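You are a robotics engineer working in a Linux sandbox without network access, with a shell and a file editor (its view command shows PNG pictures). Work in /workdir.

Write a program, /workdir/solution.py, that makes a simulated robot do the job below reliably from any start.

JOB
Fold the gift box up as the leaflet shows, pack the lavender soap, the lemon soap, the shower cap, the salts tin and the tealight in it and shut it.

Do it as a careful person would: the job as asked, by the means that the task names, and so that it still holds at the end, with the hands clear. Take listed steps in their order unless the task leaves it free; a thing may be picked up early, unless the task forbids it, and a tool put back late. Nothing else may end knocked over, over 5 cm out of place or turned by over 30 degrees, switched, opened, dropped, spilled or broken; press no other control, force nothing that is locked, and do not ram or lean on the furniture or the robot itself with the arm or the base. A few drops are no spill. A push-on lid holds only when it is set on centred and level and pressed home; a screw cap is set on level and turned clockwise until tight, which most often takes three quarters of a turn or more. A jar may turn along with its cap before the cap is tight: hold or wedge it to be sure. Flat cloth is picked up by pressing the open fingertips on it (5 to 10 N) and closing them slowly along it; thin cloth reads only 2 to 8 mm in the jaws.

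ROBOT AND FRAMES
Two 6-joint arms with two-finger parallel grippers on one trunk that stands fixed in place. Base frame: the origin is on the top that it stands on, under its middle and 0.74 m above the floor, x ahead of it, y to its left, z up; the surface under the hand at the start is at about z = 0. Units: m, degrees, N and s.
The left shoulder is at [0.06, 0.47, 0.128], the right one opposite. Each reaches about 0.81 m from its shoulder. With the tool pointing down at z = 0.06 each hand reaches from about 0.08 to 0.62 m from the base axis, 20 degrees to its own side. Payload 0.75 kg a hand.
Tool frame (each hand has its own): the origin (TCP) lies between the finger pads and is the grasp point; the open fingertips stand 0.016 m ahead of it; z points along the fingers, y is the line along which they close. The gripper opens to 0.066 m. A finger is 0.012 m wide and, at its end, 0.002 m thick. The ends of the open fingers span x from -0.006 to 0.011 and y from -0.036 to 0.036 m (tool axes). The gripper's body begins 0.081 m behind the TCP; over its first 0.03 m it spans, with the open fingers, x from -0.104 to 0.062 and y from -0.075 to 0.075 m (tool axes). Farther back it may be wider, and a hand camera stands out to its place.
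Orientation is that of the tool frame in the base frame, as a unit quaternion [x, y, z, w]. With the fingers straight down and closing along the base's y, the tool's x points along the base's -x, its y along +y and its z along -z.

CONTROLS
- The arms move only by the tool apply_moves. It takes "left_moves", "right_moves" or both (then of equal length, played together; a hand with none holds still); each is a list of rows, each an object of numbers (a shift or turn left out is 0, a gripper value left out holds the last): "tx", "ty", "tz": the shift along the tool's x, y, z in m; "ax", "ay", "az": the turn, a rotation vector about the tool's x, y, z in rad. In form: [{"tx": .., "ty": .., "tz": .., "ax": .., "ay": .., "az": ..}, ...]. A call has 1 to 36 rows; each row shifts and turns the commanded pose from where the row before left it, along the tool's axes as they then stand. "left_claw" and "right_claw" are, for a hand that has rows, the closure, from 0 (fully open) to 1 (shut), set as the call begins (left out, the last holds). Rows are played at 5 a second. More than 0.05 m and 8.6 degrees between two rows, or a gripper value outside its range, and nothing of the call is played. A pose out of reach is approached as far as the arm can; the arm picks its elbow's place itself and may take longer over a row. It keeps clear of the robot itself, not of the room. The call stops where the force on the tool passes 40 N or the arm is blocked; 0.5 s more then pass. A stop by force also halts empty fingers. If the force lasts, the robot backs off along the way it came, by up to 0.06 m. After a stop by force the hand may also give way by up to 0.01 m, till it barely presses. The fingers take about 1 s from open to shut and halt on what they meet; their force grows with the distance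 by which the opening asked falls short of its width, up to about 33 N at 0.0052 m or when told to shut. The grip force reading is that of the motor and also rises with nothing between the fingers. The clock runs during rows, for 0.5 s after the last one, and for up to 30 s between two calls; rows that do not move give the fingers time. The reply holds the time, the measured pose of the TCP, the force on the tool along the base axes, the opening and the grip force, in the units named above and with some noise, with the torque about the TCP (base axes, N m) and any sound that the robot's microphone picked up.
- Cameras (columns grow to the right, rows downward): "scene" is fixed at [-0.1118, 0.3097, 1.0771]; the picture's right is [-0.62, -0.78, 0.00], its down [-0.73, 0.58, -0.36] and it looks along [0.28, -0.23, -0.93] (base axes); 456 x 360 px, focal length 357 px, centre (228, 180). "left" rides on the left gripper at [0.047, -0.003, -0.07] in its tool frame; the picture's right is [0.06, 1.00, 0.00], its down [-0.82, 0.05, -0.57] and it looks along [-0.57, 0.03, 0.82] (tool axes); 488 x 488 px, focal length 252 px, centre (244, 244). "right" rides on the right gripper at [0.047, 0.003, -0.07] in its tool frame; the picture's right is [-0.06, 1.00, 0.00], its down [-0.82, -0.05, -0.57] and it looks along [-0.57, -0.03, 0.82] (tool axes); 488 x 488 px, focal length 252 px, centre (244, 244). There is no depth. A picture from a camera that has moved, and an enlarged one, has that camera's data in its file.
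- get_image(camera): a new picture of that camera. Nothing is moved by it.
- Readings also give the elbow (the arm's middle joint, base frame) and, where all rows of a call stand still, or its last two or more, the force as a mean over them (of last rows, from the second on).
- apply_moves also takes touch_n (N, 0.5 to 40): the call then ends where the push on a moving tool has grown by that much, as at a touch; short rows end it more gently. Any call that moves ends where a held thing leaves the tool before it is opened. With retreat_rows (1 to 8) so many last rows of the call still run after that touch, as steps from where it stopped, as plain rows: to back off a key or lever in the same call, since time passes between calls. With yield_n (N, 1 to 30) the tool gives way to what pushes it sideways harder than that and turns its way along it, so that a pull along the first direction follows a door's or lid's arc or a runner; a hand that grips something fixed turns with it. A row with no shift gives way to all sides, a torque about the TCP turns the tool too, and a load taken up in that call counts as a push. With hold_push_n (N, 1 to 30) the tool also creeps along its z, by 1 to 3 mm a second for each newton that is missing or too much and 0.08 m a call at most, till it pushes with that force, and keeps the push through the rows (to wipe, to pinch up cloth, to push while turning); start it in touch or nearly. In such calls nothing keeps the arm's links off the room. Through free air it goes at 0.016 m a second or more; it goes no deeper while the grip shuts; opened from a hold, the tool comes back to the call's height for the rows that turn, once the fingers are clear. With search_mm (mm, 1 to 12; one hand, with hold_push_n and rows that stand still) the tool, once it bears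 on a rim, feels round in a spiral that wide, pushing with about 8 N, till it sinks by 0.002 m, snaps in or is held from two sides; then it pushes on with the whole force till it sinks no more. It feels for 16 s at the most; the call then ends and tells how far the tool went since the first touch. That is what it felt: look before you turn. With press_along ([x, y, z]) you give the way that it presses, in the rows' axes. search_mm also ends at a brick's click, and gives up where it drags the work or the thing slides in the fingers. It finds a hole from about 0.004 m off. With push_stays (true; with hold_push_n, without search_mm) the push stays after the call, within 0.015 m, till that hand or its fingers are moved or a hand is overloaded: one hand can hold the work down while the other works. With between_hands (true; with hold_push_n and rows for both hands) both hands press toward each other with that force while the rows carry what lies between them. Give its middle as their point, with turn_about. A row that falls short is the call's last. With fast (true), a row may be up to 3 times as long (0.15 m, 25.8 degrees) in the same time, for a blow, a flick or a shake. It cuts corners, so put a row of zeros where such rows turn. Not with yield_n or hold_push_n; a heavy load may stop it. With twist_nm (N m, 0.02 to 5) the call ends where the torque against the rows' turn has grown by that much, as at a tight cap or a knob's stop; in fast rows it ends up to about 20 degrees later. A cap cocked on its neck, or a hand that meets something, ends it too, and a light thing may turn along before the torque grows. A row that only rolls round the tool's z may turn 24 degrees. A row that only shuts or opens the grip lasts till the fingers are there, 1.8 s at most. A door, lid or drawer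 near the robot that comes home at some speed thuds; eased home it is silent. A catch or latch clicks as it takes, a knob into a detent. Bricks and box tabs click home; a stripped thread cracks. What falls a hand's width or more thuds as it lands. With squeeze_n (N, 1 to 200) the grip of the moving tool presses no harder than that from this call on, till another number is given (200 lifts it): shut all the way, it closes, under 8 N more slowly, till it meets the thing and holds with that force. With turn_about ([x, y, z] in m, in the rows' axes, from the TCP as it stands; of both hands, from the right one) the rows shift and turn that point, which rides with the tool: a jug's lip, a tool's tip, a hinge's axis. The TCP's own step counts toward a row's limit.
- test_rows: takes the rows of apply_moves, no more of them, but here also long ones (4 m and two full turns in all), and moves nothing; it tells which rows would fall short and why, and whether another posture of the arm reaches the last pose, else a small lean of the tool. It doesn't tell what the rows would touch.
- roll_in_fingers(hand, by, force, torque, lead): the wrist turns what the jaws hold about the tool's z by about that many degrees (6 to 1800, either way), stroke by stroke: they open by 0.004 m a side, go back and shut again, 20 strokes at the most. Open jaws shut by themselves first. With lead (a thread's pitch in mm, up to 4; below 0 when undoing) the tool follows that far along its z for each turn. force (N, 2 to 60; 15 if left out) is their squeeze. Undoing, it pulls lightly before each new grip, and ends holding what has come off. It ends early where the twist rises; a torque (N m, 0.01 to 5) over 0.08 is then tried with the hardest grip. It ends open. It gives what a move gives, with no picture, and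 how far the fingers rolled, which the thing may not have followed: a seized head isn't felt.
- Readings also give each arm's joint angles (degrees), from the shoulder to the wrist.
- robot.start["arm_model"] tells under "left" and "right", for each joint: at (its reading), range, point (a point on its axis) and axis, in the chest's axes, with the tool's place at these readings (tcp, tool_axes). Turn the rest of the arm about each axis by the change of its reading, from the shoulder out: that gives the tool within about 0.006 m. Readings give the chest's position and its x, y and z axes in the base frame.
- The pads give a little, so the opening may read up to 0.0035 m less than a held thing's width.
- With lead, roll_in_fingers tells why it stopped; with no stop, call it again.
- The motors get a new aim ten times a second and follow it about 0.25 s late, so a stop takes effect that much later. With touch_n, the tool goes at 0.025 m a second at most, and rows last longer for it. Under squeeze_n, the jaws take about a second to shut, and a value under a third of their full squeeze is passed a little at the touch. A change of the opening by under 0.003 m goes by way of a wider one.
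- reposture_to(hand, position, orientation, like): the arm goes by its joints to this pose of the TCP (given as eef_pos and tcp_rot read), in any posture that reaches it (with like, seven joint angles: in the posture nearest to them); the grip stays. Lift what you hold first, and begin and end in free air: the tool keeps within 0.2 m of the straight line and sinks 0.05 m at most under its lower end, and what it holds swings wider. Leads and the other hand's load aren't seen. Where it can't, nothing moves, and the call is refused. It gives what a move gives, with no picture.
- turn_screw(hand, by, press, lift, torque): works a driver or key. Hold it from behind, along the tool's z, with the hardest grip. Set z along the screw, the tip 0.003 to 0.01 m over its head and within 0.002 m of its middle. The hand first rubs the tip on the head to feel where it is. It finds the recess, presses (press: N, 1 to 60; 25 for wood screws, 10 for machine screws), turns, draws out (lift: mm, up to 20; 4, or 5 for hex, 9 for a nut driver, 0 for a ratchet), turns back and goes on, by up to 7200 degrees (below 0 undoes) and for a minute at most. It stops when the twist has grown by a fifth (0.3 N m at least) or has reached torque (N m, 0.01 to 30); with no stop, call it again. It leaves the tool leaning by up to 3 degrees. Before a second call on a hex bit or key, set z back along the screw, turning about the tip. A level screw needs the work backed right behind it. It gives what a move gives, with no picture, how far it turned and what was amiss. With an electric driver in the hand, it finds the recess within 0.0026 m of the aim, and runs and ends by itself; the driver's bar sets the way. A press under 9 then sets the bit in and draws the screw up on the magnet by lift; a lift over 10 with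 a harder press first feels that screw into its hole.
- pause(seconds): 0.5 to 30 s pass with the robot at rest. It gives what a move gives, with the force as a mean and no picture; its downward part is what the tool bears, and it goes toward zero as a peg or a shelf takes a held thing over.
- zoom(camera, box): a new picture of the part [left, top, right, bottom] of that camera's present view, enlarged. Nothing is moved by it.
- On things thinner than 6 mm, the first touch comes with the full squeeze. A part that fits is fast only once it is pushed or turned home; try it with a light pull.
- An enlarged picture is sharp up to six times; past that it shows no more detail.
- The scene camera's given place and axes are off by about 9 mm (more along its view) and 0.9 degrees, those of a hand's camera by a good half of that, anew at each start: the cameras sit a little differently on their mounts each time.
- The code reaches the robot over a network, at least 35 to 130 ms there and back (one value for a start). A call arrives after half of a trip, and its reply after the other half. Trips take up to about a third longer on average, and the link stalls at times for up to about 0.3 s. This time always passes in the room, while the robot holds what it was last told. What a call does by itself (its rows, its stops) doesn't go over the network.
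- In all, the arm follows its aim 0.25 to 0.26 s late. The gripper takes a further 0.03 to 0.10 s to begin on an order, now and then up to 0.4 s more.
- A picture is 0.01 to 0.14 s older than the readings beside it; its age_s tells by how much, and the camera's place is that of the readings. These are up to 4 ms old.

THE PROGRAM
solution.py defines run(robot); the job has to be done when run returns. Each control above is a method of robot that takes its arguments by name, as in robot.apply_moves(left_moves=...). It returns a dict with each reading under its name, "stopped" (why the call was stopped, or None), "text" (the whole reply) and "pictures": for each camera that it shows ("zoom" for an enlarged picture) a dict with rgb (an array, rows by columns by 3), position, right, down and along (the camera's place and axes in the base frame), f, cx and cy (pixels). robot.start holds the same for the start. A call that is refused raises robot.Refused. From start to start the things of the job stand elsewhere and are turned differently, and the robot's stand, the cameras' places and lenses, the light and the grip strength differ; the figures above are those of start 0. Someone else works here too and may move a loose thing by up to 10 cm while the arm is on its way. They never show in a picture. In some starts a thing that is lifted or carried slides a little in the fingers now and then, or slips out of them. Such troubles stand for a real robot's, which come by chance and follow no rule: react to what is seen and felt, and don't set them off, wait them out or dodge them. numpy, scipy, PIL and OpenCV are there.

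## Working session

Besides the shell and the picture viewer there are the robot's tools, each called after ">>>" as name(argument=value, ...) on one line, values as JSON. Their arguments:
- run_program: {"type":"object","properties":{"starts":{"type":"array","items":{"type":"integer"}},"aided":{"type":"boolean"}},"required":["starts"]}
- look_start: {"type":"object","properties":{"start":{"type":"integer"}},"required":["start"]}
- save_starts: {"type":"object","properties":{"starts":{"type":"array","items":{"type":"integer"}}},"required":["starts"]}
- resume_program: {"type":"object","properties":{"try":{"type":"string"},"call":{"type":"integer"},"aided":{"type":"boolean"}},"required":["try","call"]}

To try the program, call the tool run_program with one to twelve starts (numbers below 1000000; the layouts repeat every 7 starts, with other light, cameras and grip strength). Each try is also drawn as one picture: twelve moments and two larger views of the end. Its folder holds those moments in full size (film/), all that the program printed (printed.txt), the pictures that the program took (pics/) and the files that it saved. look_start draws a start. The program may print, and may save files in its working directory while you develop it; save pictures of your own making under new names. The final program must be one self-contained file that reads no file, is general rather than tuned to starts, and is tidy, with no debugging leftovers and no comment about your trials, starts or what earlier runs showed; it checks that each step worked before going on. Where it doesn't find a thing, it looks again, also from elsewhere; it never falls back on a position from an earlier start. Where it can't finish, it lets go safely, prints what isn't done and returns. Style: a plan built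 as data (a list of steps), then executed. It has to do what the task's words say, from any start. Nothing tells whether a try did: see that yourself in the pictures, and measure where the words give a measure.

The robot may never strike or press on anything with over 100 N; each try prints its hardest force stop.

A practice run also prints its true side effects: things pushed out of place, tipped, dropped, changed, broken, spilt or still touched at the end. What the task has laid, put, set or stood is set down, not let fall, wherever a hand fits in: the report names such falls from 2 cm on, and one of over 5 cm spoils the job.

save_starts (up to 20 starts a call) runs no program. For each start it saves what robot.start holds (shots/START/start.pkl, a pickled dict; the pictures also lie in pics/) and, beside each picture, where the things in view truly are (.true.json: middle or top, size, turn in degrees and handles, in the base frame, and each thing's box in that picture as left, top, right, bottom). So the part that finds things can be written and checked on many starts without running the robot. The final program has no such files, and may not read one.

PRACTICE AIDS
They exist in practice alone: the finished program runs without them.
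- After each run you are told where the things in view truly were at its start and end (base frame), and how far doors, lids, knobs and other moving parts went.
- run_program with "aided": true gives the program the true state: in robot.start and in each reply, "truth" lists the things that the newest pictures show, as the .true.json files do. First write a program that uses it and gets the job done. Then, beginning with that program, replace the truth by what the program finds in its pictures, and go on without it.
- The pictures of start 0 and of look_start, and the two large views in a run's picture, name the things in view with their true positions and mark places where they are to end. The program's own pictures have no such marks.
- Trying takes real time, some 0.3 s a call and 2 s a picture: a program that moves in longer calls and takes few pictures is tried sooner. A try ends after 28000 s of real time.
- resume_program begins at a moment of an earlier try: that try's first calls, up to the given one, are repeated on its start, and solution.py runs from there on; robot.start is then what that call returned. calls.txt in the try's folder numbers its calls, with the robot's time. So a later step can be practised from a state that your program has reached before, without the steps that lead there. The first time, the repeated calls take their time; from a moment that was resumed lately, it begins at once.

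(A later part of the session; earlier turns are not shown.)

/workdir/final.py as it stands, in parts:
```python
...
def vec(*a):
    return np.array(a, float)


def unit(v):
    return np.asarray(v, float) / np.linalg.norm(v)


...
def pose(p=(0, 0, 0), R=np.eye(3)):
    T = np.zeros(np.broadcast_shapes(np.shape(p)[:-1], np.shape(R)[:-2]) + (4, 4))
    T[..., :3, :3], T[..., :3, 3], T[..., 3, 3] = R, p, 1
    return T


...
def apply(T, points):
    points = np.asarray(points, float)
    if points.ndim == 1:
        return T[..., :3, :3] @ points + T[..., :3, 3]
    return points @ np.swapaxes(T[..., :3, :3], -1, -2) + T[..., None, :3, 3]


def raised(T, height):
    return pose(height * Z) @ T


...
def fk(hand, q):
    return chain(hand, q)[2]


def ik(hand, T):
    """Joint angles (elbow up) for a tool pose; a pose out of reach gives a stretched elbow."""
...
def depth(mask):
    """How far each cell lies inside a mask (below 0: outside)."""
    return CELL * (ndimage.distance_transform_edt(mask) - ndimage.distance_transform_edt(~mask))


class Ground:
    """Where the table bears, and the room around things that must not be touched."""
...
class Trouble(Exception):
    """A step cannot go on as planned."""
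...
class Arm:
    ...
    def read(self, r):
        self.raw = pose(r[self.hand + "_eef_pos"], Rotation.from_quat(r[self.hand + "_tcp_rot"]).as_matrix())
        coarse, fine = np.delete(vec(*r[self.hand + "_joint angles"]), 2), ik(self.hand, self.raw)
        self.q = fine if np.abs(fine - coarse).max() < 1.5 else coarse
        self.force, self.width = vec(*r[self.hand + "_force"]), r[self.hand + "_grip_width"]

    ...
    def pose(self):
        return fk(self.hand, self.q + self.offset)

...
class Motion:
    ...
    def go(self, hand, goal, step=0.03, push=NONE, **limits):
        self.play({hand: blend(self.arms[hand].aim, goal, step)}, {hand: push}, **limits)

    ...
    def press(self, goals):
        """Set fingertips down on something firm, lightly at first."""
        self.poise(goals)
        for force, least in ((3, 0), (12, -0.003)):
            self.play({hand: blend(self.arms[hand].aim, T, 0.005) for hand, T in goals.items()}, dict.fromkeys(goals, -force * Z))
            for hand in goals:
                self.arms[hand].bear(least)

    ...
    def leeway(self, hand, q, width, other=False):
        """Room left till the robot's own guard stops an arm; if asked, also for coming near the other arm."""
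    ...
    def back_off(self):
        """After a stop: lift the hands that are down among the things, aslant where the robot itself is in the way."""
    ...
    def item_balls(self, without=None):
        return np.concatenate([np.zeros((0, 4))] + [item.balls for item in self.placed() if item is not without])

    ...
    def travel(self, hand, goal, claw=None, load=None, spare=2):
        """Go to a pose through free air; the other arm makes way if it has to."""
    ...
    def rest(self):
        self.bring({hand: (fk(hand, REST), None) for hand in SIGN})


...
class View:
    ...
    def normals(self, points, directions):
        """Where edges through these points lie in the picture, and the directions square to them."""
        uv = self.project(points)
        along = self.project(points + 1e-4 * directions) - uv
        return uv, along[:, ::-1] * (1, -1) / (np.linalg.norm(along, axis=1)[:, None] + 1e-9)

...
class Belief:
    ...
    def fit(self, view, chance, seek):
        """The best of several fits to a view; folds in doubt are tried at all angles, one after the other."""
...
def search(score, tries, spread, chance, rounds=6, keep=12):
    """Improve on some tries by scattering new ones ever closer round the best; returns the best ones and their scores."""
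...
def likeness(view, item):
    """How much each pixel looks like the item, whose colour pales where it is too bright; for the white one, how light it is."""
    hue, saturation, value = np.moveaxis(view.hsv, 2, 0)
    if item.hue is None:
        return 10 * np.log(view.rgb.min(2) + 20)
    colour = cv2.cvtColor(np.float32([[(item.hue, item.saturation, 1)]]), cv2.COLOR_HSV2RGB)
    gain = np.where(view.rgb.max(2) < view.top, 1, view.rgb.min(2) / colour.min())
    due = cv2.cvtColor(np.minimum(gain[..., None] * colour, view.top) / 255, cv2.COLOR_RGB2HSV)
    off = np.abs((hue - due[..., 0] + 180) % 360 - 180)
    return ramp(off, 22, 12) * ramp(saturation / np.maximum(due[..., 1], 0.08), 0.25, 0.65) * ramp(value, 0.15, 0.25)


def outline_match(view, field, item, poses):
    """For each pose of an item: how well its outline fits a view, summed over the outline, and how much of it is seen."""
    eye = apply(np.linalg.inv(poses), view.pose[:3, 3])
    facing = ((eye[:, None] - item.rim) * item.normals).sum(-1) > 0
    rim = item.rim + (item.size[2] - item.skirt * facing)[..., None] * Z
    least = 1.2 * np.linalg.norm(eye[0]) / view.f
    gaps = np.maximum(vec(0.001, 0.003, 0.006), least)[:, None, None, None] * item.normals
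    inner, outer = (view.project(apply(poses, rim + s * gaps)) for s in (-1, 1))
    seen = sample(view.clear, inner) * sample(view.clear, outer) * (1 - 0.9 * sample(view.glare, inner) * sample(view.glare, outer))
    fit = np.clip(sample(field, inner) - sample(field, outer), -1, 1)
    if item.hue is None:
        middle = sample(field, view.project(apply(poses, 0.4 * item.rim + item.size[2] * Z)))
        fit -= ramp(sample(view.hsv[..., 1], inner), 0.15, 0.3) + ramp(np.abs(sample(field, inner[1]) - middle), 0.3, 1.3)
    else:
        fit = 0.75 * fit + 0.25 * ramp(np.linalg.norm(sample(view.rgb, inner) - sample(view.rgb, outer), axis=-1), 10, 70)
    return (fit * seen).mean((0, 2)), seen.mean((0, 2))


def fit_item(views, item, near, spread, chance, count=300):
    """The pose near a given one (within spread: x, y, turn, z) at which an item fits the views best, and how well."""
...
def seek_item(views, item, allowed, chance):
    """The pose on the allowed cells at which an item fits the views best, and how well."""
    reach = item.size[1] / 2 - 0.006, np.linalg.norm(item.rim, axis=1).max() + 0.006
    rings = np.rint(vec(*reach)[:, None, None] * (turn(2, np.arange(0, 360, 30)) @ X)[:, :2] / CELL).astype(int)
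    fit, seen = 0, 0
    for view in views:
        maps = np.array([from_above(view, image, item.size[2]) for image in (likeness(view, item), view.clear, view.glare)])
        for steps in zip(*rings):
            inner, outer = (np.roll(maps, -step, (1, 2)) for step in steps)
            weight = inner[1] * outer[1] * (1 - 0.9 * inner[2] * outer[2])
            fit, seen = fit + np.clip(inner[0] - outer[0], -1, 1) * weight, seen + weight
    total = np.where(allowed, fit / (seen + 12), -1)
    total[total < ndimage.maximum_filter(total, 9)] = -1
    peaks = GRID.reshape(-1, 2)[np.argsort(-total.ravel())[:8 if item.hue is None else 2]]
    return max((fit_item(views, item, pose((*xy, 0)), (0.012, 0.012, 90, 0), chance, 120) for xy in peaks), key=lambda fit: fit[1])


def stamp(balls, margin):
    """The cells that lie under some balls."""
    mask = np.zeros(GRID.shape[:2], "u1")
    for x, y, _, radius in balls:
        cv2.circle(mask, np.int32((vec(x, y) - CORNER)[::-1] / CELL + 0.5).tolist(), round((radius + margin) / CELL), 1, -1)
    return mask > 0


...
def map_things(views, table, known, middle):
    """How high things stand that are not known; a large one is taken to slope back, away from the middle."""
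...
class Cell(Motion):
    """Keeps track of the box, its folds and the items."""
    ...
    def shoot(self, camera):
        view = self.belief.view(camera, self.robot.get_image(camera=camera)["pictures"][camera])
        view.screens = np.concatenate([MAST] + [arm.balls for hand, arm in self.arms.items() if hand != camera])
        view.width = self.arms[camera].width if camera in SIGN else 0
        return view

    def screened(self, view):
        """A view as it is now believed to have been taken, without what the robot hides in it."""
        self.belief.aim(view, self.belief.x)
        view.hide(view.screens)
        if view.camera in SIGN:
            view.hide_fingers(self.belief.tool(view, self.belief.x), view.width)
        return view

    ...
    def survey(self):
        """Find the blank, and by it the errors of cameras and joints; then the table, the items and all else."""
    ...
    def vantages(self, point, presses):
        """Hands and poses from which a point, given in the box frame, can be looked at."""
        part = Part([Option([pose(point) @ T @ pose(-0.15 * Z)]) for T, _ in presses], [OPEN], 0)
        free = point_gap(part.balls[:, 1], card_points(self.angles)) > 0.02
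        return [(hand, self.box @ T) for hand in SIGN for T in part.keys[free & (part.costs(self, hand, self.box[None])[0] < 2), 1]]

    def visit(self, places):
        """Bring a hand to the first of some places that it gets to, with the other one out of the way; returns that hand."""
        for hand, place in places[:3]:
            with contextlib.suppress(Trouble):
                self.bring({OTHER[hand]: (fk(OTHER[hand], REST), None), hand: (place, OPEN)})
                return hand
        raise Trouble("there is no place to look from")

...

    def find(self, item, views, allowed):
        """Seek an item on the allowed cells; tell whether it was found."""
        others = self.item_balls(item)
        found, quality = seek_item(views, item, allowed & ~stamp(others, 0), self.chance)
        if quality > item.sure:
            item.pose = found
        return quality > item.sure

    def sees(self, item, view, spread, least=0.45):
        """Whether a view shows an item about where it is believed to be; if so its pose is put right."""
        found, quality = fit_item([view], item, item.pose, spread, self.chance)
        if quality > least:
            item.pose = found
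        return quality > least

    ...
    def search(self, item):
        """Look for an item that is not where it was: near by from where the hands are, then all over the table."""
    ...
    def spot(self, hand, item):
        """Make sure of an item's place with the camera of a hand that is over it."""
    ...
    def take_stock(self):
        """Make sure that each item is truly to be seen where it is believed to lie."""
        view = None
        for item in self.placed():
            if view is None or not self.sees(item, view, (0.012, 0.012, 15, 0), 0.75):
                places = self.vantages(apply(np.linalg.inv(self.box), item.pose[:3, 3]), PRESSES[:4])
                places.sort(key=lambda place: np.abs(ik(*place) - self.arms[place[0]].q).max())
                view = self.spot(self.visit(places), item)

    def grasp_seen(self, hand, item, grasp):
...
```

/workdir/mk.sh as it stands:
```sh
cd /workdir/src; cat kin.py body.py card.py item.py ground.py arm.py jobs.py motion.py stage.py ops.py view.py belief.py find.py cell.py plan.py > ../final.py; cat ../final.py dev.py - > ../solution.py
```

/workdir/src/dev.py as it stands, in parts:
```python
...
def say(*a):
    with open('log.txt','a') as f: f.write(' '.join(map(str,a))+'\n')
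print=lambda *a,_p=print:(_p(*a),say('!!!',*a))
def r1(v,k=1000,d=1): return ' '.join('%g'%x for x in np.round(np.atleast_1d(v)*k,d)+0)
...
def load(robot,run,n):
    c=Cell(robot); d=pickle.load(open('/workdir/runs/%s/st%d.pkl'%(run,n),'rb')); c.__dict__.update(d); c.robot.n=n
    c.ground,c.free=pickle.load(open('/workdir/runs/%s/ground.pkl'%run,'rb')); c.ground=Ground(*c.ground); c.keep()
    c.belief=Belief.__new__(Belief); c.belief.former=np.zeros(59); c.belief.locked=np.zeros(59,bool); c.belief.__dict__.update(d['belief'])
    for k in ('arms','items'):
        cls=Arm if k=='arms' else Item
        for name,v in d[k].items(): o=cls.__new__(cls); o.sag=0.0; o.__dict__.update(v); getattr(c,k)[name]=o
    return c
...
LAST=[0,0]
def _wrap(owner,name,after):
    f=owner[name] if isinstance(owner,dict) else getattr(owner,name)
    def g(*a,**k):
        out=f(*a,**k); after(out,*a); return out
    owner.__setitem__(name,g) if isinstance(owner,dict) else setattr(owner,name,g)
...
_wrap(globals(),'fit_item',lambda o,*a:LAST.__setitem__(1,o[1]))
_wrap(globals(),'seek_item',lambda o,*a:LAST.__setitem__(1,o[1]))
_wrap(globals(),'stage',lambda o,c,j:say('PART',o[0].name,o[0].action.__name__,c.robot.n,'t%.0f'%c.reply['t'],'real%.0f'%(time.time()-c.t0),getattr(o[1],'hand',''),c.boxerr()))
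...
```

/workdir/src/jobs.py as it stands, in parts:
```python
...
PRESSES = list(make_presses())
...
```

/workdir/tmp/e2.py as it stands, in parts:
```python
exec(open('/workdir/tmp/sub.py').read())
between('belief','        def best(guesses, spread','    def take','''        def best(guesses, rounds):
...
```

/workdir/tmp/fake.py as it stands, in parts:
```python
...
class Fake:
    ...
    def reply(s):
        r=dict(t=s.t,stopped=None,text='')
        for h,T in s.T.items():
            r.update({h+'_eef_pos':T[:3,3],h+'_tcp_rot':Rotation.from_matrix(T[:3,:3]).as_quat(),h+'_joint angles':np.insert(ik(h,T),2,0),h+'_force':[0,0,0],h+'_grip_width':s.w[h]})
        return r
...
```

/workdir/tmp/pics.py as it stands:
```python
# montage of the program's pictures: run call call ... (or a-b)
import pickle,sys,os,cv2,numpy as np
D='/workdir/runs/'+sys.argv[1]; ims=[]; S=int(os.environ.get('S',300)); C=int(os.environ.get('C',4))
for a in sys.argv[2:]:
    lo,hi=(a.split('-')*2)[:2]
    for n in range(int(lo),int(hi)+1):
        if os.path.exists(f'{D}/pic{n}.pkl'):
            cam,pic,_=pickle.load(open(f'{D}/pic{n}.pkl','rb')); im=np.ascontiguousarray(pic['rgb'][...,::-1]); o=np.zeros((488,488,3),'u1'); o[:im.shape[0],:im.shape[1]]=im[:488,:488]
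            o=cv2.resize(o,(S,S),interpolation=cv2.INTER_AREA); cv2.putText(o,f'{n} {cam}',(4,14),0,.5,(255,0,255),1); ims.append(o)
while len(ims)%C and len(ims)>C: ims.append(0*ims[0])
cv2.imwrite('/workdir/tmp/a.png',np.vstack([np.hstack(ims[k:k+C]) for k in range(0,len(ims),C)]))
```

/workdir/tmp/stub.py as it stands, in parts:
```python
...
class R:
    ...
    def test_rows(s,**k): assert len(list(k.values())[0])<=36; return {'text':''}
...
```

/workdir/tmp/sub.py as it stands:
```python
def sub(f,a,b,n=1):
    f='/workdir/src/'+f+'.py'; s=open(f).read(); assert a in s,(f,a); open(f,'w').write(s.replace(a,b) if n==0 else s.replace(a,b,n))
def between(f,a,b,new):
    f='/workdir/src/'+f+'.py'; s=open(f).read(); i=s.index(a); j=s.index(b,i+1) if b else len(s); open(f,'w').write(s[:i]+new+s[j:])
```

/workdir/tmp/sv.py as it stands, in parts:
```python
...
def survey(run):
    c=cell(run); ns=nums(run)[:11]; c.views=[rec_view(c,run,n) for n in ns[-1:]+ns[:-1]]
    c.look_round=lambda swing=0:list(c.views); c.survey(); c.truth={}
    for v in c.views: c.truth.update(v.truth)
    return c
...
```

```bash
cd /workdir && sed -n 11,75p runs/092_start51/log.txt | cut -c1-150; grep -h "out of reach" runs/08*/log.txt runs/07*/log.txt | grep -v '!!!' | cut -c1-330 | sed 's/.*w[0-9.]* //' | sort | uniq -c | sort -rn | head -8
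```

```text
SURVEY 21 cpu11 box 79 250 147 e(3 4 0.2) sho(0 2 0 -1) lav(1 2 0 0) lem(2 3 0 -0) sal(1 3 0 0) tea(2 3 0 0)
STEP fold both sides up 21
 * 22 scene x1 0.98 box 79 250 147 e(3 4 0.2) 0s
GRASP lemon soap right to 210 -210
  23 r t67 at -267 325 64 err -2.7 1.2 -1.4 F -1 2 -1 w66.3     
 * sees True 0.99 lem(0 0 0 -1)
  25 r t69 at -265 328 35 err -0.9 0.3 -0.2 F 1 -1 1 w66.3     
  26 r t71 at -265 326 5 err -1.1 -1.2 0.4 F 1 -1 0 w66.3 s0    
  27 r t73 at -265 328 5 err -1 0.6 -0.1 F 0 1 1 w41.4 s0    
  28 r t75 at -354 314 70 err 4.9 -0.8 -0.1 F 0 -2 1 w6.2  stopped in row 8 (right hand): the held thing left the tool; the commanded pose is now the 
  29 r t77 at -353 314 70 err 1 -0.4 -0.2 F 0 -3 0 w0.3     
  30 r t78 at -353 314 69 err 1.7 -0.1 -0.5 F 0 -2 0 w65.9     
  31 r t81 at -352 315 141 err 1.9 0.6 0.7 F 0 0 -2 w65.9     
SEARCH lemon soap lem(82 -37 0 -20)
  found 0.91 lem(1 3 0 -1)
!!! fold both sides up: stopped in row 8 (right hand): the held thing left the tool; the commanded pose is now the measured one
 * 35 scene x1 0.98 box 79 249 147 e(3 3 0.2) 0s
GRASP tealight right to 210 -230
  36 r t86 at -179 346 65 err 1.2 0.6 0 F 0 0 1 w65.9     
 * sees True 0.95 tea(1 2 0 0)
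  38 r t88 at -180 344 36 err -0.9 0.2 0.7 F 0 0 0 w65.9     
  39 r t90 at -180 344 4 err -0.5 0 -0.5 F -1 0 0 w65.9 s-1    
  40 r t92 at -179 343 6 err 0.8 -1.2 0.7 F 1 -2 0 w36.9 s-1    
  41 r t95 at -368 327 72 err 1.7 -1.3 1.8 F 0 -2 -1 w36.9     
 * 43 right x2 0.98 box 79 249 147 e(3 3 0.3) 0s
 * sees False -0.08 tea(1 3 1 0)
  44 r t97 at -369 334 29 err 0.1 1.6 -1.2 F -1 1 0 w36.9     
  45 r t99 at -369 334 6 err 0 1.9 1.5 F 0 2 9 w36.9 s1    
  46 r t101 at -369 332 6 err 0.3 -0.5 0.5 F 0 2 1 w48.1 s1    
  47 r t103 at -369 334 71 err -0.3 1 0.8 F 0 0 -2 w48.1 s1    
 * sees True 0.94 tea(3 3 0 0)
  49 r t109 at -57 121 45 err -1.6 -1.3 4.2 F 2 -3 2 w0.2     
  50 l t116 at 52 185 38 err -3.1 -4.9 -4.9 F 0 0 1 w0.0     
 * 51 right x1 0.82 box 79 246 147 e(3 0 -0.1) 0s
  52 r t118 at -57 121 16 err -2 -0.5 0.8 F 1 -3 1 w0.2     
  52 l t118 at 53 188 14 err -2.1 -1.9 -2.8 F 0 1 1 w0.0     
  53 r t119 at -57 122 5 err -1.7 0.4 -1.1 F 0 -3 7 w0.2 s-1    
  53 l t119 at 54 186 5 err -1.3 -4.2 -3 F 1 0 0 w0.0 s3    
  54 r t120 at -57 122 5 err -1.7 0.3 -1.2 F -2 2 14 w0.2 s-1    
  54 l t120 at 55 186 5 err 0.4 -3.9 -3.1 F 0 1 2 w0.0 s3    
SLIDE to 92 225 150
  55 r t123 at -61 125 5 err -1.8 1.6 -1 F 6 -4 13 w0.2 s-1    
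  55 l t123 at 45 192 5 err -5.1 -0.3 -3.1 F 3 -1 8 w0.0 s3    
 * 56 scene x1 0.97 box 88 229 151 e(3 3 0.0) 0s
SLIDE to 96 208 155
  57 r t126 at -65 128 5 err -3.4 2.6 -1.1 F 2 2 8 w0.2 s-1    
  57 l t126 at 41 191 5 err -7.2 -2 -2.9 F 1 -2 3 w0.0 s3    
 * 58 scene x1 0.97 box 95 208 155 e(3 3 0.1) 0s
  59 l t129 at 49 190 42 err -4.3 0.5 -0.7 F 0 3 0 w0.0 s3    
  59 r t129 at -60 123 39 err -1.5 -0.4 -2.2 F 2 -4 -1 w0.2 s-1    
 * 60 right x1 0.79 box 96 205 155 e(3 0 -0.3) 0s
  61 r t133 at -133 68 41 err 0.7 -0.1 3.2 F 0 2 0 w65.8     
  63 l t142 at 18 74 39 err -2.1 -1.3 -1.3 F 0 1 1 w0.0     
 * 64 right x1 0.96 box 94 206 155 e(1 1 0.0) 0s
PART side- fold_flap 64 t142 real208 right box 94 206 155 e(1 1 0.0)
  65 l t144 at 17 75 14 err -2.5 -0.3 0.6 F -1 1 1 w0.0     
  66 l t146 at 18 72 2 err -1.7 -3.2 -3.2 F 0 -2 3 w0.0 s-1    
  67 l t147 at 19 72 2 err -1.2 -3.2 -3.2 F -1 2 2 w0.0 s-1    
  68 r t148 at -130 69 16 err -0.5 1.4 -2.7 F -1 1 0 w65.8     
  69 r t150 at -130 69 9 err -0.4 1.2 0 F -2 7 -1 w65.8     
  70 r t151 at -130 69 2 err -0.2 0.9 -1.3 F 1 -6 7 w65.7 s-0    
  71 r t153 at -122 69 2 err -0.8 1 -1 F -9 4 4 w66.0 s-0    
  71 l t153 at 18 72 1 err -1.5 -2.5 -3.4 F 3 2 13 w0.0 s-1    
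  72 r t154 at -122 69 2 err -0.6 1 -1 F -9 4 4 w66.0 s-0    
  73 r t156 at -122 69 2 err -0.4 1.1 -4.1 F -7 -6 5 w66.0 s-0    
      1 5: joint 6 at its end (1 is at the shoulder); short by 0.01 m and 8.0 degrees)
      1 5: joint 6 at its end (1 is at the shoulder); short by 0.006 m and 5.0 degrees)
      1 22: the arm would meet the other arm; short by 0.018 m and 2.0 degrees)
      1 13: the arm can't take that pose from this posture; short by 0.008 m and 2.0 degrees)
```

```bash
cd /workdir && grep -e sees -e SEARCH -e found -e GRASP -e PULL runs/092_start38/log.txt | cut -c1-60 | tr '\n' '|'
```

```text
GRASP tealight left to 90 210| * sees True 0.66 tea(6 -3 0 0)| * sees False 0.17 tea(7 0 1 0)| * sees True 0.78 tea(5 2 0 0)|GRASP lemon soap left to 10 230| * sees False 0.06 lem(-78 -29 0 7)|SEARCH lemon soap lem(-78 -29 0 7)|  found 0.94 lem(7 -2 0 -1)|GRASP lemon soap left to 10 230| * sees True 0.98 lem(9 -1 0 -1)| * sees True 0.96 lem(11 1 1 -1)| * sees True 0.99 lem(10 0 0 -1)|GRASP tealight left to -70 210| * sees True 0.74 tea(9 -1 0 0)| * sees False 0.06 tea(10 1 2 0)| * sees True 1.00 tea(9 0 0 0)|GRASP salts tin left to -90 290| * sees True 1.00 sal(8 -1 0 0)| * sees True 0.95 sal(13 2 3 0)| * sees True 1.00 sal(10 0 0 0)|GRASP lemon soap left to 260 -57| * sees True 0.99 lem(10 0 0 -1)| * sees True 0.99 lem(7 -3 -1 -1)| * sees True 1.00 lem(8 -4 0 -1)|PULL lavender soap 130 354| * sees True 0.93 lav(11 -1 0 -0)| * sees True 0.82 lav(10 -1 0 0)|GRASP lavender soap left to 163 -56| * sees True 0.88 lav(11 0 0 -1)| * sees True 0.91 lav(6 -1 -2 -1)| * sees True 0.88 lav(6 -1 0 0)|GRASP shower cap left to 141 -81| * sees True 0.61 sho(9 -2 0 0)| * sees False 0.31 sho(4 -1 5 -1)| * sees False 0.44 sho(0 -2 0 -1)|SEARCH shower cap sho(0 -2 0 -1)|  found 0.69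 sho(5 -2 -3 0)|GRASP salts tin left to 218 -77| * sees True 1.00 sal(9 0 0 0)| * sees True 0.98 sal(6 -1 0 0)| * sees True 0.99 sal(6 -3 0 0)|GRASP tealight left to 180 -7| * sees True 0.96 tea(8 0 0 0)| * sees True 0.84 tea(6 0 -4 0)| * sees True 1.00 tea(6 -2 0 0)| * sees True 0.99 sho(8 -1 -3 -2)| * sees True 0.84 lav(8 0 0 3)| * sees False 0.30 lem(6 -1 0 -1)| * sees True 0.99 lem(6 -1 0 -1)| * sees True 0.97 sal(6 -2 0 0)| * sees True 1.00 tea(6 0 0 0)|
```

```bash
cd /workdir && cat > tmp/e17.py <<'EOF'
exec(open('/workdir/tmp/sub.py').read())
sub('find', """    least = 1.2 * np.linalg.norm(eye[0]) / view.f
    gaps = np.maximum(vec(0.001, 0.003, 0.006), least)[:, None, None, None] * item.normals
""", """    away = np.linalg.norm(eye, axis=1, keepdims=True)
    least = 1.2 * away / view.f / np.sqrt(1 - 0.85 * (eye / away @ item.normals.T) ** 2)
    gaps = np.maximum(vec(0.001, 0.003, 0.006)[:, None, None], least)[..., None] * item.normals
""")
sub('find', '"""The pose on the allowed cells at which an item fits the views best, and how well."""', '"""The poses on the allowed cells at which an item fits the views best, each with how well."""')
sub('find', "[:8 if item.hue is None else 2]]", "[:8 if item.hue is None else 3]]")
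sub('find', "    return max((fit_item(views, item, pose((*xy, 0)), (0.012, 0.012, 90, 0), chance, 120) for xy in peaks), key=lambda fit: fit[1])",
"""    fits = [fit_item(views, item, pose((*xy, 0)), (0.012, 0.012, 90, 0), chance, 120) for xy in peaks]
    return sorted(fits, key=lambda fit: -fit[1])[:3]""")
sub('cell', """            if item.hue is None:
                self.free &= depth(map_things(views, table, known, middle) < 0.055) > 0.02
            if self.find(item, views, self.free):
                known |= stamp(item.balls, 0.025)
""", """            things = map_things(views, table, known, middle)
            self.ground = Ground(table, things)
            if item.hue is None:
                self.free &= depth(things < 0.055) > 0.02
            if not self.find(item, views, self.free):
                self.search(item)
            known |= stamp(item.balls, 0.025)
""")
between('cell', "    def find(self, item, views, allowed):", "    def sees(", '''    def approach(self, point):
        """Bring the camera of the handier arm close to a point on the table; returns that hand."""
        places = self.vantages(apply(np.linalg.inv(self.box), point), PRESSES[:4])
        return self.visit(sorted(places, key=lambda place: np.abs(ik(*place) - self.arms[place[0]].q).max()))

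    def find(self, item, views, allowed):
        """Seek an item on the allowed cells, with a close look wherever the views leave doubt; tell whether it was found."""
        for place, quality in seek_item(views, item, allowed & ~stamp(self.item_balls(item), 0), self.chance):
            if 0.25 < quality < 0.72:
                with contextlib.suppress(Trouble):
                    view = self.screened(self.shoot(self.approach(place[:3, 3])))
                    place, close = fit_item([view], item, place, (0.012, 0.012, 30, 0), self.chance)
                    quality = (quality + close) / 2
            if quality > item.sure:
                item.pose = place
                return True
        return False

''')
sub('cell', """                places = self.vantages(apply(np.linalg.inv(self.box), item.pose[:3, 3]), PRESSES[:4])
                places.sort(key=lambda place: np.abs(ik(*place) - self.arms[place[0]].q).max())
                view = self.spot(self.visit(places), item)
""", """                view = self.spot(self.approach(item.pose[:3, 3]), item)
""")
sub('dev', "_wrap(globals(),'seek_item',lambda o,*a:LAST.__setitem__(1,o[1]))", "_wrap(globals(),'seek_item',lambda o,v,i,*a:say('  seek',i.name,*['(%s) %.2f'%(r1(T[:2,3],d=0),q) for T,q in o]))")
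EOF
python3 tmp/e17.py && grep -n "PRESSES" -A6 src/jobs.py | head -40 && sed -n '/^class Part/,/^class Job/p' src/jobs.py && sh mk.sh <<'EOF'
def run(robot):
    c=Cell(robot); c.survey()
    d=pickle.load(open('/workdir/runs/092_start51/st57.pkl','rb'))['arms']['left']; T=fk('left',d['goal']+d['offset']); A=c.arms['left']
    def rep(tag):
        say(tag,c.reply['text'][:420].replace('\n',' | ')); say('   q',r1(A.q,1),'tcp',r1(A.raw[:3,3]),'leeway',r1(c.leeway('left',A.q+A.offset,A.width,True)))
    def tests():
        for d in [Z,X,-X,Y,-Y,Z+Y,0*Z]:
            v=A.raw[:3,:3].T@d*0.015
            say('   test',d,c.robot.test_rows(left_moves=[dict(tx=v[0],ty=v[1],tz=v[2])]*3)['text'][:260].replace('\n',' | '))
    say('T',r1(T[:3,3]),T[:3,2],T[:3,0])
    for shift in [(0.017,-0.03,0),(-0.005,-0.04,0),(0.035,-0.01,0)]:
        try:
            c.caution=0; S=pose((-0.005,0.012,0))@T
            c.travel('left',raised(S,0.04),0); c.press({'left':S}); c.go('left',pose(shift)@S,0.006,5*unit(vec(*shift))-9*Z); rep('NOSHORT')
        except Trouble as e:
            rep('SHORT '+str(e)); tests()
        c.back_off(); rep('BACKED')
    c.rest()
EOF
```

```text
123:PRESSES = list(make_presses())
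124-
125-
126-def pressing(spots, across=None):
127-    """Ways to set the shut fingertips on one of these spots; the first spots are the better ones."""
128-    return Part([Option([pose(spot) @ T], 0.02 * rank + cost, np.nan if across is None else spot @ across)
129:                 for rank, spot in enumerate(np.array(spots)) for T, cost in PRESSES], [0])
130-
131-
132-class Lever:
133-    """Poses of a hand whose outer finger works on a flap that lies beyond a crease."""
134-
135-    def __init__(self, crease, out, length, roll, aside=0):
class Part:
    """All options of one hand in a job, and the jaws' opening at each key pose."""

    def __init__(self, options, widths, hover=0.035, scrape=NONE):
        if not options:
            raise Trouble("there is no room for the fingers")
        self.options, self.widths, self.scrape = options, np.r_[widths[0], widths], scrape
        keys = np.array([o.keys for o in options])
        self.keys = np.concatenate([raised(keys[:, :1], hover), keys], 1)
        self.balls = hand_balls(self.keys, self.widths)
        self.cost, self.line = np.array([(o.cost, o.line) for o in options]).T

    def only(self, good):
        return Part([o for o, keep in zip(self.options, good) if keep], self.widths[1:])

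    def costs(self, cell, hand, boxes, slack=0.0):
        """For each box pose and option: what it costs this hand, infinite where it cannot."""
        costs = np.full((len(boxes), len(self.options)), np.inf)
        wrists = apply(boxes, self.keys[:, 1, :3, 3] - 0.2 * self.keys[:, 1, :3, 2])
        near = np.argwhere(np.linalg.norm(wrists - SHOULDER[hand], axis=-1) < 0.605)
        for chunk in np.array_split(near, len(near) * len(self.widths) // 2000 + 1):
            q = ik(hand, boxes[chunk[:, 0], None] @ self.keys[chunk[:, 1]])
            good = (joint_room(q).min(-1) > -0.01) & (np.abs(np.diff(q, axis=1)).max((1, 2), initial=0) < 120)
            a = balls(hand, q[good], self.widths)
            room = np.min([cell.leeway(hand, q[good], self.widths), cell.ground.gap(a) - 0.004,
                           table_gap(a[..., FINGERS:, :]) - 0.005], (0, 2))
            room = np.minimum(room, lookup(cell.ground.table, a[:, 1, [0, FINGERS // 2]]).min(-1))
            cramped = np.maximum(0.26 - np.linalg.norm(a[:, 1, 0, :2] - SHOULDER[hand][:2], axis=1), 0)
            jam = np.maximum(digging(hand, q[good, 1], boxes[chunk[good, 0], :3, :3] @ self.scrape) - 0.75, 0)
            stretched = np.maximum(50 - q[good, 1, 2], 0)
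            cost = 100 * np.maximum(0.015 - room, 0) + 20 * cramped + stretched / 20 + 6 * jam
            costs[tuple(chunk[good].T)] = np.where(room > -slack, cost, np.inf)
        return costs + self.cost

    def arm(self, cell, hand, box, option, keys=slice(None)):
        """Balls that cover the arm at the key poses of an option, as the robot's guard sees it."""
        return cell.arms[hand].felt(ik(hand, box @ self.keys[option, keys]), self.widths[keys]).reshape(-1, 4)


class Job:
```

>>> run_program(starts=[47], aided=true)

```text
start 47: the program ran to its end; ended at 131 s after 65 calls; force stops 0; side effects: none; picture: runs/093_start47/film.png
truly, at the start (base frame, m): gift box middle [0.124, 0.208, 0.002], turned 151.0 degrees; lavender soap middle [0.123, -0.231, 0.01], turned -55.0 degrees; gift box inside top [0.123, 0.206, 0.003], turned 151.0 degrees; lemon soap middle [0.263, -0.229, 0.01], turned -5.0 degrees; shower cap middle [0.236, -0.352, 0.009], turned 2.0 degrees; salts tin middle [0.196, -0.109, 0.01], turned -120.0 degrees; tealight middle [0.018, -0.215, 0.009], turned -128.0 degrees; socket cup middle [0.32, -0.11, 0.018], turned -98.0 degrees; gift box left back ear middle [0.179, 0.043, 0.002], turned to 0.0 degrees (shut 90.0, open 0.0); gift box left side middle [0.236, 0.146, 0.002], turned to 0.0 degrees (shut 90.0, open 0.0); gift box left lid wing middle [0.113, -0.055, 0.002], turned to 0.0 degrees (shut 90.0, open 0.0); leaflet middle [0.462, 0.185, 0.133], turned -82.0 degrees; gift box back wall middle [0.067, 0.104, 0.002], turned to -0.0 degrees (shut 90.0, open 0.0); gift box left front ear middle [0.293, 0.249, 0.002], turned to -0.0 degrees (shut 90.0, open 0.0); gift box lid middle [0.012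, 0.005, 0.002], turned to 0.0 degrees (shut 90.0, open 0.0); gift box lid flap middle [-0.04, -0.09, 0.002], turned to 0.0 degrees (shut 90.0, open 0.0)
truly, at the end (base frame, m): gift box middle [0.161, 0.165, 0.002], turned 155.0 degrees; lavender soap middle [0.123, -0.231, 0.01], turned -55.0 degrees; gift box inside top [0.16, 0.163, 0.003], turned 155.0 degrees; lemon soap middle [0.263, -0.229, 0.01], turned -5.0 degrees; shower cap middle [0.236, -0.352, 0.009], turned 2.0 degrees; salts tin middle [0.214, -0.116, 0.01], turned -125.0 degrees; tealight middle [0.018, -0.215, 0.009], turned -128.0 degrees; gift box inner wall middle [0.235, 0.326, 0.002], turned to -0.0 degrees (shut 90.0, open 0.0); gift box wall top middle [0.223, 0.299, 0.002], turned to 0.0 degrees (shut 90.0, open 0.0); gift box front wall middle [0.21, 0.272, 0.002], turned to 0.0 degrees (shut 90.0, open 0.0); gift box right front ear middle [0.094, 0.325, 0.002], turned to 0.0 degrees (shut 90.0, open 0.0); gift box left front ear middle [0.326, 0.218, 0.002], turned to 0.0 degrees (shut 90.0, open 0.0); leaflet middle [0.462, 0.185, 0.133], turned -82.0 degrees; socket cup middle [0.32, -0.11, 0.018], turned -98.0 degrees
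truly, parts that move: gift box left back ear turns from 90 (shut) to 0 (open) degrees: 0 at the start, 0 to 0 on the way, 0 at the end; gift box left side turns from 90 (shut) to 0 (open) degrees: 0 at the start, 0 to 0 on the way, 0 at the end; gift box left lid wing turns from 90 (shut) to 0 (open) degrees: 0 at the start, 0 to 0.2 on the way, 0.2 at the end; gift box back wall turns from 90 (shut) to 0 (open) degrees: -0 at the start, -0.1 to -0 on the way, -0 at the end; gift box left front ear turns from 90 (shut) to 0 (open) degrees: -0 at the start, -0 to -0 on the way, 0 at the end; gift box lid turns from 90 (shut) to 0 (open) degrees: 0 at the start, 0 to 0.1 on the way, 0 at the end; gift box lid flap turns from 90 (shut) to 0 (open) degrees: 0 at the start, 0 to 0.5 on the way, 0.5 at the end; gift box inner wall turns from 90 (shut) to 0 (open) degrees: -0 at the start, -0 to -0 on the way, -0 at the end
```

```bash
cd /workdir; sed -n '11,$p' runs/093_start47/log.txt | cut -c1-330
```

```text
  seek shower cap (238 -354) 0.69 (227 -570) 0.10 (24 734) 0.00
  23 l t61 at -25 -318 259 err 0.9 -2.4 -2.9 F 0 0 -1 w66.0     
  24 r t65 at -371 436 146 err -1.7 -0.1 -4.4 F -1 -1 0 w66.3     
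  seek lavender soap (125 -233) 0.79 (382 296) 0.10 (52 605) 0.00
  seek lemon soap (264 -230) 0.84 (-83 -58) 0.10 (-85 68) 0.08
  seek salts tin (197 -110) 0.91 (-63 -73) 0.09 (-76 -66) 0.08
  seek tealight (20 -216) 0.57 (237 -283) 0.29 (151 -103) 0.20
  26 r t76 at -113 421 150 err -1.3 0.7 -0.3 F -2 1 -2 w66.3     
SURVEY 27 cpu15 box 126 206 151 e(2 -2 0.0) sho(-2 -3 0 -1) lav(2 -2 0 0) lem(1 -1 0 -1) sal(1 -1 0 0) tea(7 -5 0 0)
T -35.2 66.8 21.3 [ 0.182  -0.5287 -0.829 ] [-0.2698  0.7839 -0.5592]
  28 l t83 at 79 203 51 err 2 5.4 3.2 F 0 2 0 w0.0     
  29 l t85 at 78 195 14 err 1 -2.4 -3 F 0 2 0 w0.0     
  30 l t86 at 79 195 9 err 1.6 -3 1.3 F 1 -1 10 w0.0 s3    
  31 l t88 at 79 195 9 err 1.5 -3 1.3 F 2 -1 15 w0.0 s3    
  32 l t89 at 57 208 9 err 9.5 -7.8 1.4 F 5 -7 14 w0.0 s3    bow: [0.0148, 0.3541, 0.4035]
left hand out of reach, approached as far as the arm can: row 6 (row 6: the arm would meet the robot's body; short by 0.006 m and 0.0 degrees)
right_eef_pos: [0.0209, -0.
SHORT a pose was out of reach t: 89.3 | left_eef_pos: [-0.0252, 0.0586, 0.0256] | left_tcp_rot: [0.54, 0.787, -0.169, 0.246] | left_force: [-1.0, 8.6, 14.0] | left_ft_torque: [0.11, -0.06, 0.05] | left_grip_width: 0.0 | left_gripper_force: 23.9 | left_joint angles: [112.4, 12.7, 0.0, 123.9, -55.8, 28.1, 90.2] | left_elbow: [0.01
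   q 112.5 12.6 124 -55.9 28.3 90.5 tcp -25.2 58.6 25.6 leeway -10.9
   test [0. 0. 1.] left hand would fall short: row 1, 2, 3 (row 1: the arm would meet the robot's body; short by 0.014 m and 0.0 degrees; no clear posture reaches the last pose from here; it does with the tool turned by [-5.0, 12.0, -8.0] degrees about the base axes)
   test [1. 0. 0.] left hand would fall short: row 1, 2, 3 (row 1: the arm would meet the robot's body; short by 0.015 m and 0.0 degrees; no clear posture reaches the last pose from here; it does with the tool turned by [-13.0, 4.0, -6.0] degrees about the base axes)
   test [-1. -0. -0.] every row is in reach
   test [0. 1. 0.] every row is in reach
   test [-0. -1. -0.] left hand would fall short: row 1, 2, 3 (row 1: the arm would meet the robot's body; short by 0.015 m and 0.0 degrees; no clear posture reaches the last pose from here)
   test [0. 1. 1.] every row is in reach
   test [0. 0. 0.] every row is in reach
  40 l t91 at 57 208 9 err 34.5 19.8 -69.9 F 4 -6 12 w0.0 s3    bow: [0.0148, 0.3541, 0.4035]
left hand out of reach, approached as far as the arm can: row 1 (row 1: the arm would meet the robot's body; short by 0.025 m and 2.0 degrees)
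right_eef_pos: [0.0209, -0.
  41 l t92 at 57 208 10 err 10.5 38.8 -69.8 F 1 1 7 w0.0 s3    bow: [0.0148, 0.3541, 0.4035]
left hand out of reach, approached as far as the arm can: row 1 (row 1: the arm would meet the robot's body; short by 0.022 m and 1.0 degrees)
right_eef_pos: [0.0209, -0.
  42 l t95 at 75 176 84 err -1.4 3.2 4.7 F 0 4 0 w0.0 s3    
BACKED t: 94.7 | left_eef_pos: [-0.0247, 0.0957, 0.1004] | left_tcp_rot: [0.54, 0.786, -0.167, 0.252] | left_force: [-1.6, -3.4, 0.2] | left_ft_torque: [0.02, -0.02, 0.04] | left_grip_width: 0.0 | left_gripper_force: 23.4 | left_joint angles: [115.5, -2.4, 0.0, 126.1, -42.5, 39.0, 76.2] | left_elbow: [0.039, 0.4243, 0.4271] | ri
   q 115.5 -2.5 126.2 -42.5 39 76.2 tcp -24.7 95.7 100.4 leeway 22.6
  43 l t96 at 76 202 48 err -0.5 4 0.2 F 0 -2 0 w0.0     
  44 l t99 at 76 200 17 err -1.2 2.2 0 F 0 1 1 w0.0     
  45 l t100 at 76 199 10 err -1.2 0.9 1.5 F 0 0 7 w0.0 s0    
  46 l t101 at 76 199 9 err -1.3 0.8 1.3 F -2 6 13 w0.0 s0    
  47 l t103 at 66 223 10 err 4.4 -12.4 1.6 F 3 -10 12 w0.0 s0    bow: [0.0049, 0.3469, 0.4024]
left hand out of reach, approached as far as the arm can: row 5 (row 5: the arm would meet the robot's body; short by 0.004 m and 0.0 degrees)
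right_eef_pos: [0.0209, -0.
SHORT a pose was out of reach t: 102.9 | left_eef_pos: [-0.0406, 0.05, 0.026] | left_tcp_rot: [0.539, 0.786, -0.173, 0.25] | left_force: [2.4, 10.0, 12.4] | left_ft_torque: [0.06, 0.07, -0.08] | left_grip_width: 0.0 | left_gripper_force: 24.4 | left_joint angles: [114.4, 14.6, 0.0, 121.1, -55.9, 29.8, 91.7] | left_elbow: [0.0049
   q 114.5 14.4 121.2 -55.9 29.8 91.8 tcp -40.6 50 26 leeway -10.7
   test [0. 0. 1.] left hand would fall short: row 1, 2, 3 (row 1: the arm would meet the robot's body; short by 0.012 m and 0.0 degrees; no clear posture reaches the last pose from here; it does with the tool turned by [-4.0, 11.0, -9.0] degrees about the base axes)
   test [1. 0. 0.] left hand would fall short: row 1, 2, 3 (row 1: the arm would meet the robot's body; short by 0.014 m and 0.0 degrees; no clear posture reaches the last pose from here)
   test [-1. -0. -0.] every row is in reach
   test [0. 1. 0.] every row is in reach
   test [-0. -1. -0.] left hand would fall short: row 1, 2, 3 (row 1: the arm would meet the robot's body; short by 0.015 m and 0.0 degrees; no clear posture reaches the last pose from here)
   test [0. 1. 1.] every row is in reach
   test [0. 0. 0.] every row is in reach
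  55 l t107 at 57 187 73 err 2.1 2.9 -6.4 F -1 2 -1 w0.0 s0    
BACKED t: 106.6 | left_eef_pos: [-0.0147, 0.0777, 0.0893] | left_tcp_rot: [0.54, 0.787, -0.161, 0.25] | left_force: [0.0, -2.2, -0.9] | left_ft_torque: [0.03, -0.03, 0.04] | left_grip_width: 0.0 | left_gripper_force: 24.0 | left_joint angles: [112.4, 1.3, 0.0, 123.9, -42.3, 36.7, 74.0] | left_elbow: [0.035, 0.4086, 0.43] | right
   q 112.4 1.1 124.1 -42.3 36.7 74.1 tcp -14.7 77.7 89.3 leeway 8
  56 l t108 at 81 200 41 err 3.7 2.6 -6.8 F 0 1 0 w0.0     
  57 l t110 at 78 197 12 err 1.3 -0.3 -5.3 F -1 0 0 w0.0     
  58 l t112 at 78 196 7 err 1.3 -1.5 -1.1 F 0 -1 4 w0.0 s5    
  59 l t113 at 78 196 7 err 1.4 -1.8 -1.3 F 1 3 11 w0.0 s5    
  60 l t116 at 41 189 7 err -0.2 -0.8 -1 F 4 3 8 w0.0 s5    
NOSHORT t: 115.7 | left_eef_pos: [-0.0022, 0.0678, 0.023] | left_tcp_rot: [0.539, 0.788, -0.167, 0.246] | left_force: [-5.0, -1.1, 7.5] | left_ft_torque: [0.03, -0.01, 0.07] | left_grip_width: 0.0 | left_gripper_force: 23.7 | left_joint angles: [109.2, 10.8, 0.0, 127.5, -58.4, 25.6, 90.8] | left_elbow: [0.0236, 0.3647, 0.4125] |
   q 109.3 10.7 127.6 -58.6 25.7 91 tcp -2.2 67.8 23 leeway -3.2
  61 l t117 at 41 183 7 err -0.9 -5.8 -70.9 F 0 0 -2 w0.0 s5    bow: [0.0237, 0.3624, 0.4122]
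left hand out of reach, approached as far as the arm can: row 1 (row 1: the arm would meet the robot's body; short by 0.009 m and 1.0 degrees)
right_eef_pos: [0.021, -0.2
  62 l t118 at 40 183 7 err 33.7 13.5 -70.7 F -1 1 -3 w0.0 s5    bow: [0.0237, 0.3624, 0.4122]
left hand out of reach, approached as far as the arm can: row 1 (row 1: the arm would meet the robot's body; short by 0.033 m and 2.0 degrees)
right_eef_pos: [0.021, -0.2
  63 l t120 at 32 156 97 err 1.9 4 18.3 F 0 0 -1 w0.0 s5    
BACKED t: 120.1 | left_eef_pos: [0.0228, 0.0944, 0.1118] | left_tcp_rot: [0.533, 0.787, -0.186, 0.251] | left_force: [-0.2, 0.4, -0.9] | left_ft_torque: [-0.09, 0.05, -0.09] | left_grip_width: 0.0 | left_gripper_force: 23.9 | left_joint angles: [106.1, -7.2, 0.0, 129.6, -39.0, 33.0, 66.4] | left_elbow: [0.0532, 0.4482, 0.434] | 
   q 106.2 -7.4 129.7 -39.2 33 66.7 tcp 22.8 94.4 111.8 leeway 32.4
  64 l t125 at -22 -317 256 err 4.1 -2 -5.7 F 0 1 -1 w0.0     
  65 r t131 at -481 505 263 err 0.5 -1.2 1 F 0 -2 -1 w66.3     
```

```bash
cd /workdir && sh mk.sh </dev/null && n=$(grep -n -m1 "PULL lav" runs/092_start38/log.txt | cut -d: -f1); sed -n "$((n-2)),$((n+22))p" runs/092_start38/log.txt | cut -c1-110; grep -n -B3 -A3 "SEARCH shower" runs/092_start38/log.txt | cut -c1-100; cat > tmp/r3.py <<'EOF'
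from sv import *
c=survey('092_start38')
for it in c.items.values():
    print(it.name,[(np.round(T[:2,3],3).tolist(),round(q,2)) for T,q in seek_item(c.views,it,c.free&~stamp(c.item_balls(it),0),c.chance)],
      'at others',[round(fit_item(c.views,it,o.pose,(0.012,0.012,90,0),c.chance,120)[1],2) for o in c.items.values()])
EOF
cd tmp; python3 r3.py 2>&1 | tail -8
```

```text
 * 447 scene x1 0.94 box 210 -98 -1 e(6 -2 -0.3) 0s
PART lavender soap pack 447 t886 real1342  box 210 -98 -1 e(6 -2 -0.3)
PULL lavender soap 130 354
  449 l t896 at -93 449 71 err -2.5 -0.4 0.2 F 0 -2 0 w45.1     
 * sees True 0.93 lav(11 -1 0 -0)
  451 l t898 at -92 449 71 err 0.2 -0.5 -0.5 F -1 0 0 w17.7     
  452 l t900 at -84 447 30 err 0.4 0.8 0 F 1 0 0 w0.2     
  453 l t901 at -84 447 20 err 0.7 1.4 -0.8 F 1 -3 2 w0.2 s0    
  454 l t902 at -84 447 20 err 0.5 0.7 -1 F -1 4 6 w0.2 s0    
  455 l t907 at -18 383 20 err 0.9 -1.1 -1.3 F -3 3 7 w0.2 s0    
  456 l t909 at -20 382 81 err -1 -1.3 0.1 F 1 0 -2 w0.2 s0    
  457 l t910 at -20 383 81 err -0.6 -0.9 0.1 F 0 -2 1 w44.5 s0    
 * sees True 0.82 lav(10 -1 0 0)
  pulled 200 285
GRASP lavender soap left to 163 -56
  459 l t915 at -23 382 65 err -0.8 0.9 -0.1 F 1 -2 -1 w65.8     
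 * sees True 0.88 lav(11 0 0 -1)
  461 l t917 at -20 383 34 err 1.2 0.2 -0.9 F 1 -1 0 w65.8     
  462 l t919 at -21 384 4 err 0.6 1 -0.9 F -1 2 0 w65.8 s1    
  463 l t921 at -17 381 7 err 4 -1.5 2.4 F 3 -2 2 w41.0 s1    
  464 l t926 at -43 41 76 err 3.7 0.2 3.1 F 0 7 -1 w41.0     
 * 465 left x1 0.92 box 209 -97 -2 e(5 -1 -0.8) 0s
 * sees True 0.91 lav(6 -1 -2 -1)
  466 l t928 at -48 40 35 err 0.2 1.6 -2.1 F 0 4 -1 w41.0     
  467 l t930 at -48 40 12 err 0.1 1.7 0.3 F -1 3 0 w41.0 s2    
570-  497 l t992 at -36 -29 13 err 1.8 0.5 4.9 F -1 3 -1 w50.4 s8    
571-  498 l t994 at -36 -30 73 err 2.4 -0.7 0.2 F 1 -9 0 w50.4 s8    
572- * sees False 0.44 sho(0 -2 0 -1)
573:SEARCH shower cap sho(0 -2 0 -1)
574-  found 0.69 sho(5 -2 -3 0)
575- * 503 scene x1 0.96 box 179 -50 2 e(5 -2 -0.9) 0s
576-PART salts tin pack 503 t994 real1485  box 179 -50 2 e(5 -2 -0.9)
    ~~~~~~~~~~~^^^^^^^^^^^^^^^^^^^^
  File "/workdir/final.py", line 1019, in travel
    self.play({hand: path}, None, None if claw is None else {hand: claw}, load is not None)
    ~~~~~~~~~^^^^^^^^^^^^^^^^^^^^^^^^^^^^^^^^^^^^^^^^^^^^^^^^^^^^^^^^^^^^^^^^^^^^^^^^^^^^^^
  File "/workdir/final.py", line 869, in play
    self.take(self.robot.apply_moves(**moves, **claws, **limits))
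              ^^^^^^^^^^^^^^^^^^^^^^
AttributeError: type object 'R' has no attribute 'apply_moves'
```

```bash
cd /workdir/tmp && python3 - <<'EOF'
s=open('sv.py').read()
s=s.replace("    c.look_round=lambda","    def no(p): raise Trouble('offline')\n    c.approach=no; c.look_round=lambda")
open('sv.py','w').write(s)
EOF
python3 r3.py 2>&1 | tail -8; S=330 C=4 python3 pics.py 092_start38 478-503
```

```text
shower cap [([0.279, 0.477], np.float64(0.7)), ([0.132, 0.353], np.float64(0.22)), ([0.145, 0.373], np.float64(0.1))] at others [np.float64(0.71), np.float64(0.22), np.float64(0.24), np.float64(0.16), np.float64(0.12)]
lavender soap [([0.13, 0.354], np.float64(0.85)), ([0.276, 0.469], np.float64(0.18)), ([0.304, 0.462], np.float64(0.11))] at others [np.float64(0.2), np.float64(0.85), np.float64(0.24), np.float64(0.18), np.float64(0.11)]
lemon soap [([0.163, 0.258], np.float64(0.94)), ([0.415, 0.177], np.float64(0.14)), ([0.423, 0.283], np.float64(0.13))] at others [np.float64(0.18), np.float64(0.22), np.float64(0.94), np.float64(0.18), np.float64(0.13)]
salts tin [([0.067, 0.104], np.float64(0.93)), ([0.224, -0.36], np.float64(0.14)), ([0.26, -0.479], np.float64(0.03))] at others [np.float64(0.16), np.float64(0.16), np.float64(0.18), np.float64(0.93), np.float64(0.14)]
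tealight [([0.324, 0.235], np.float64(0.85)), ([0.021, 0.082], np.float64(0.45)), ([0.352, 0.2], np.float64(0.39))] at others [np.float64(-0.09), np.float64(-0.48), np.float64(-1.23), np.float64(-1.38), np.float64(0.86)]
```

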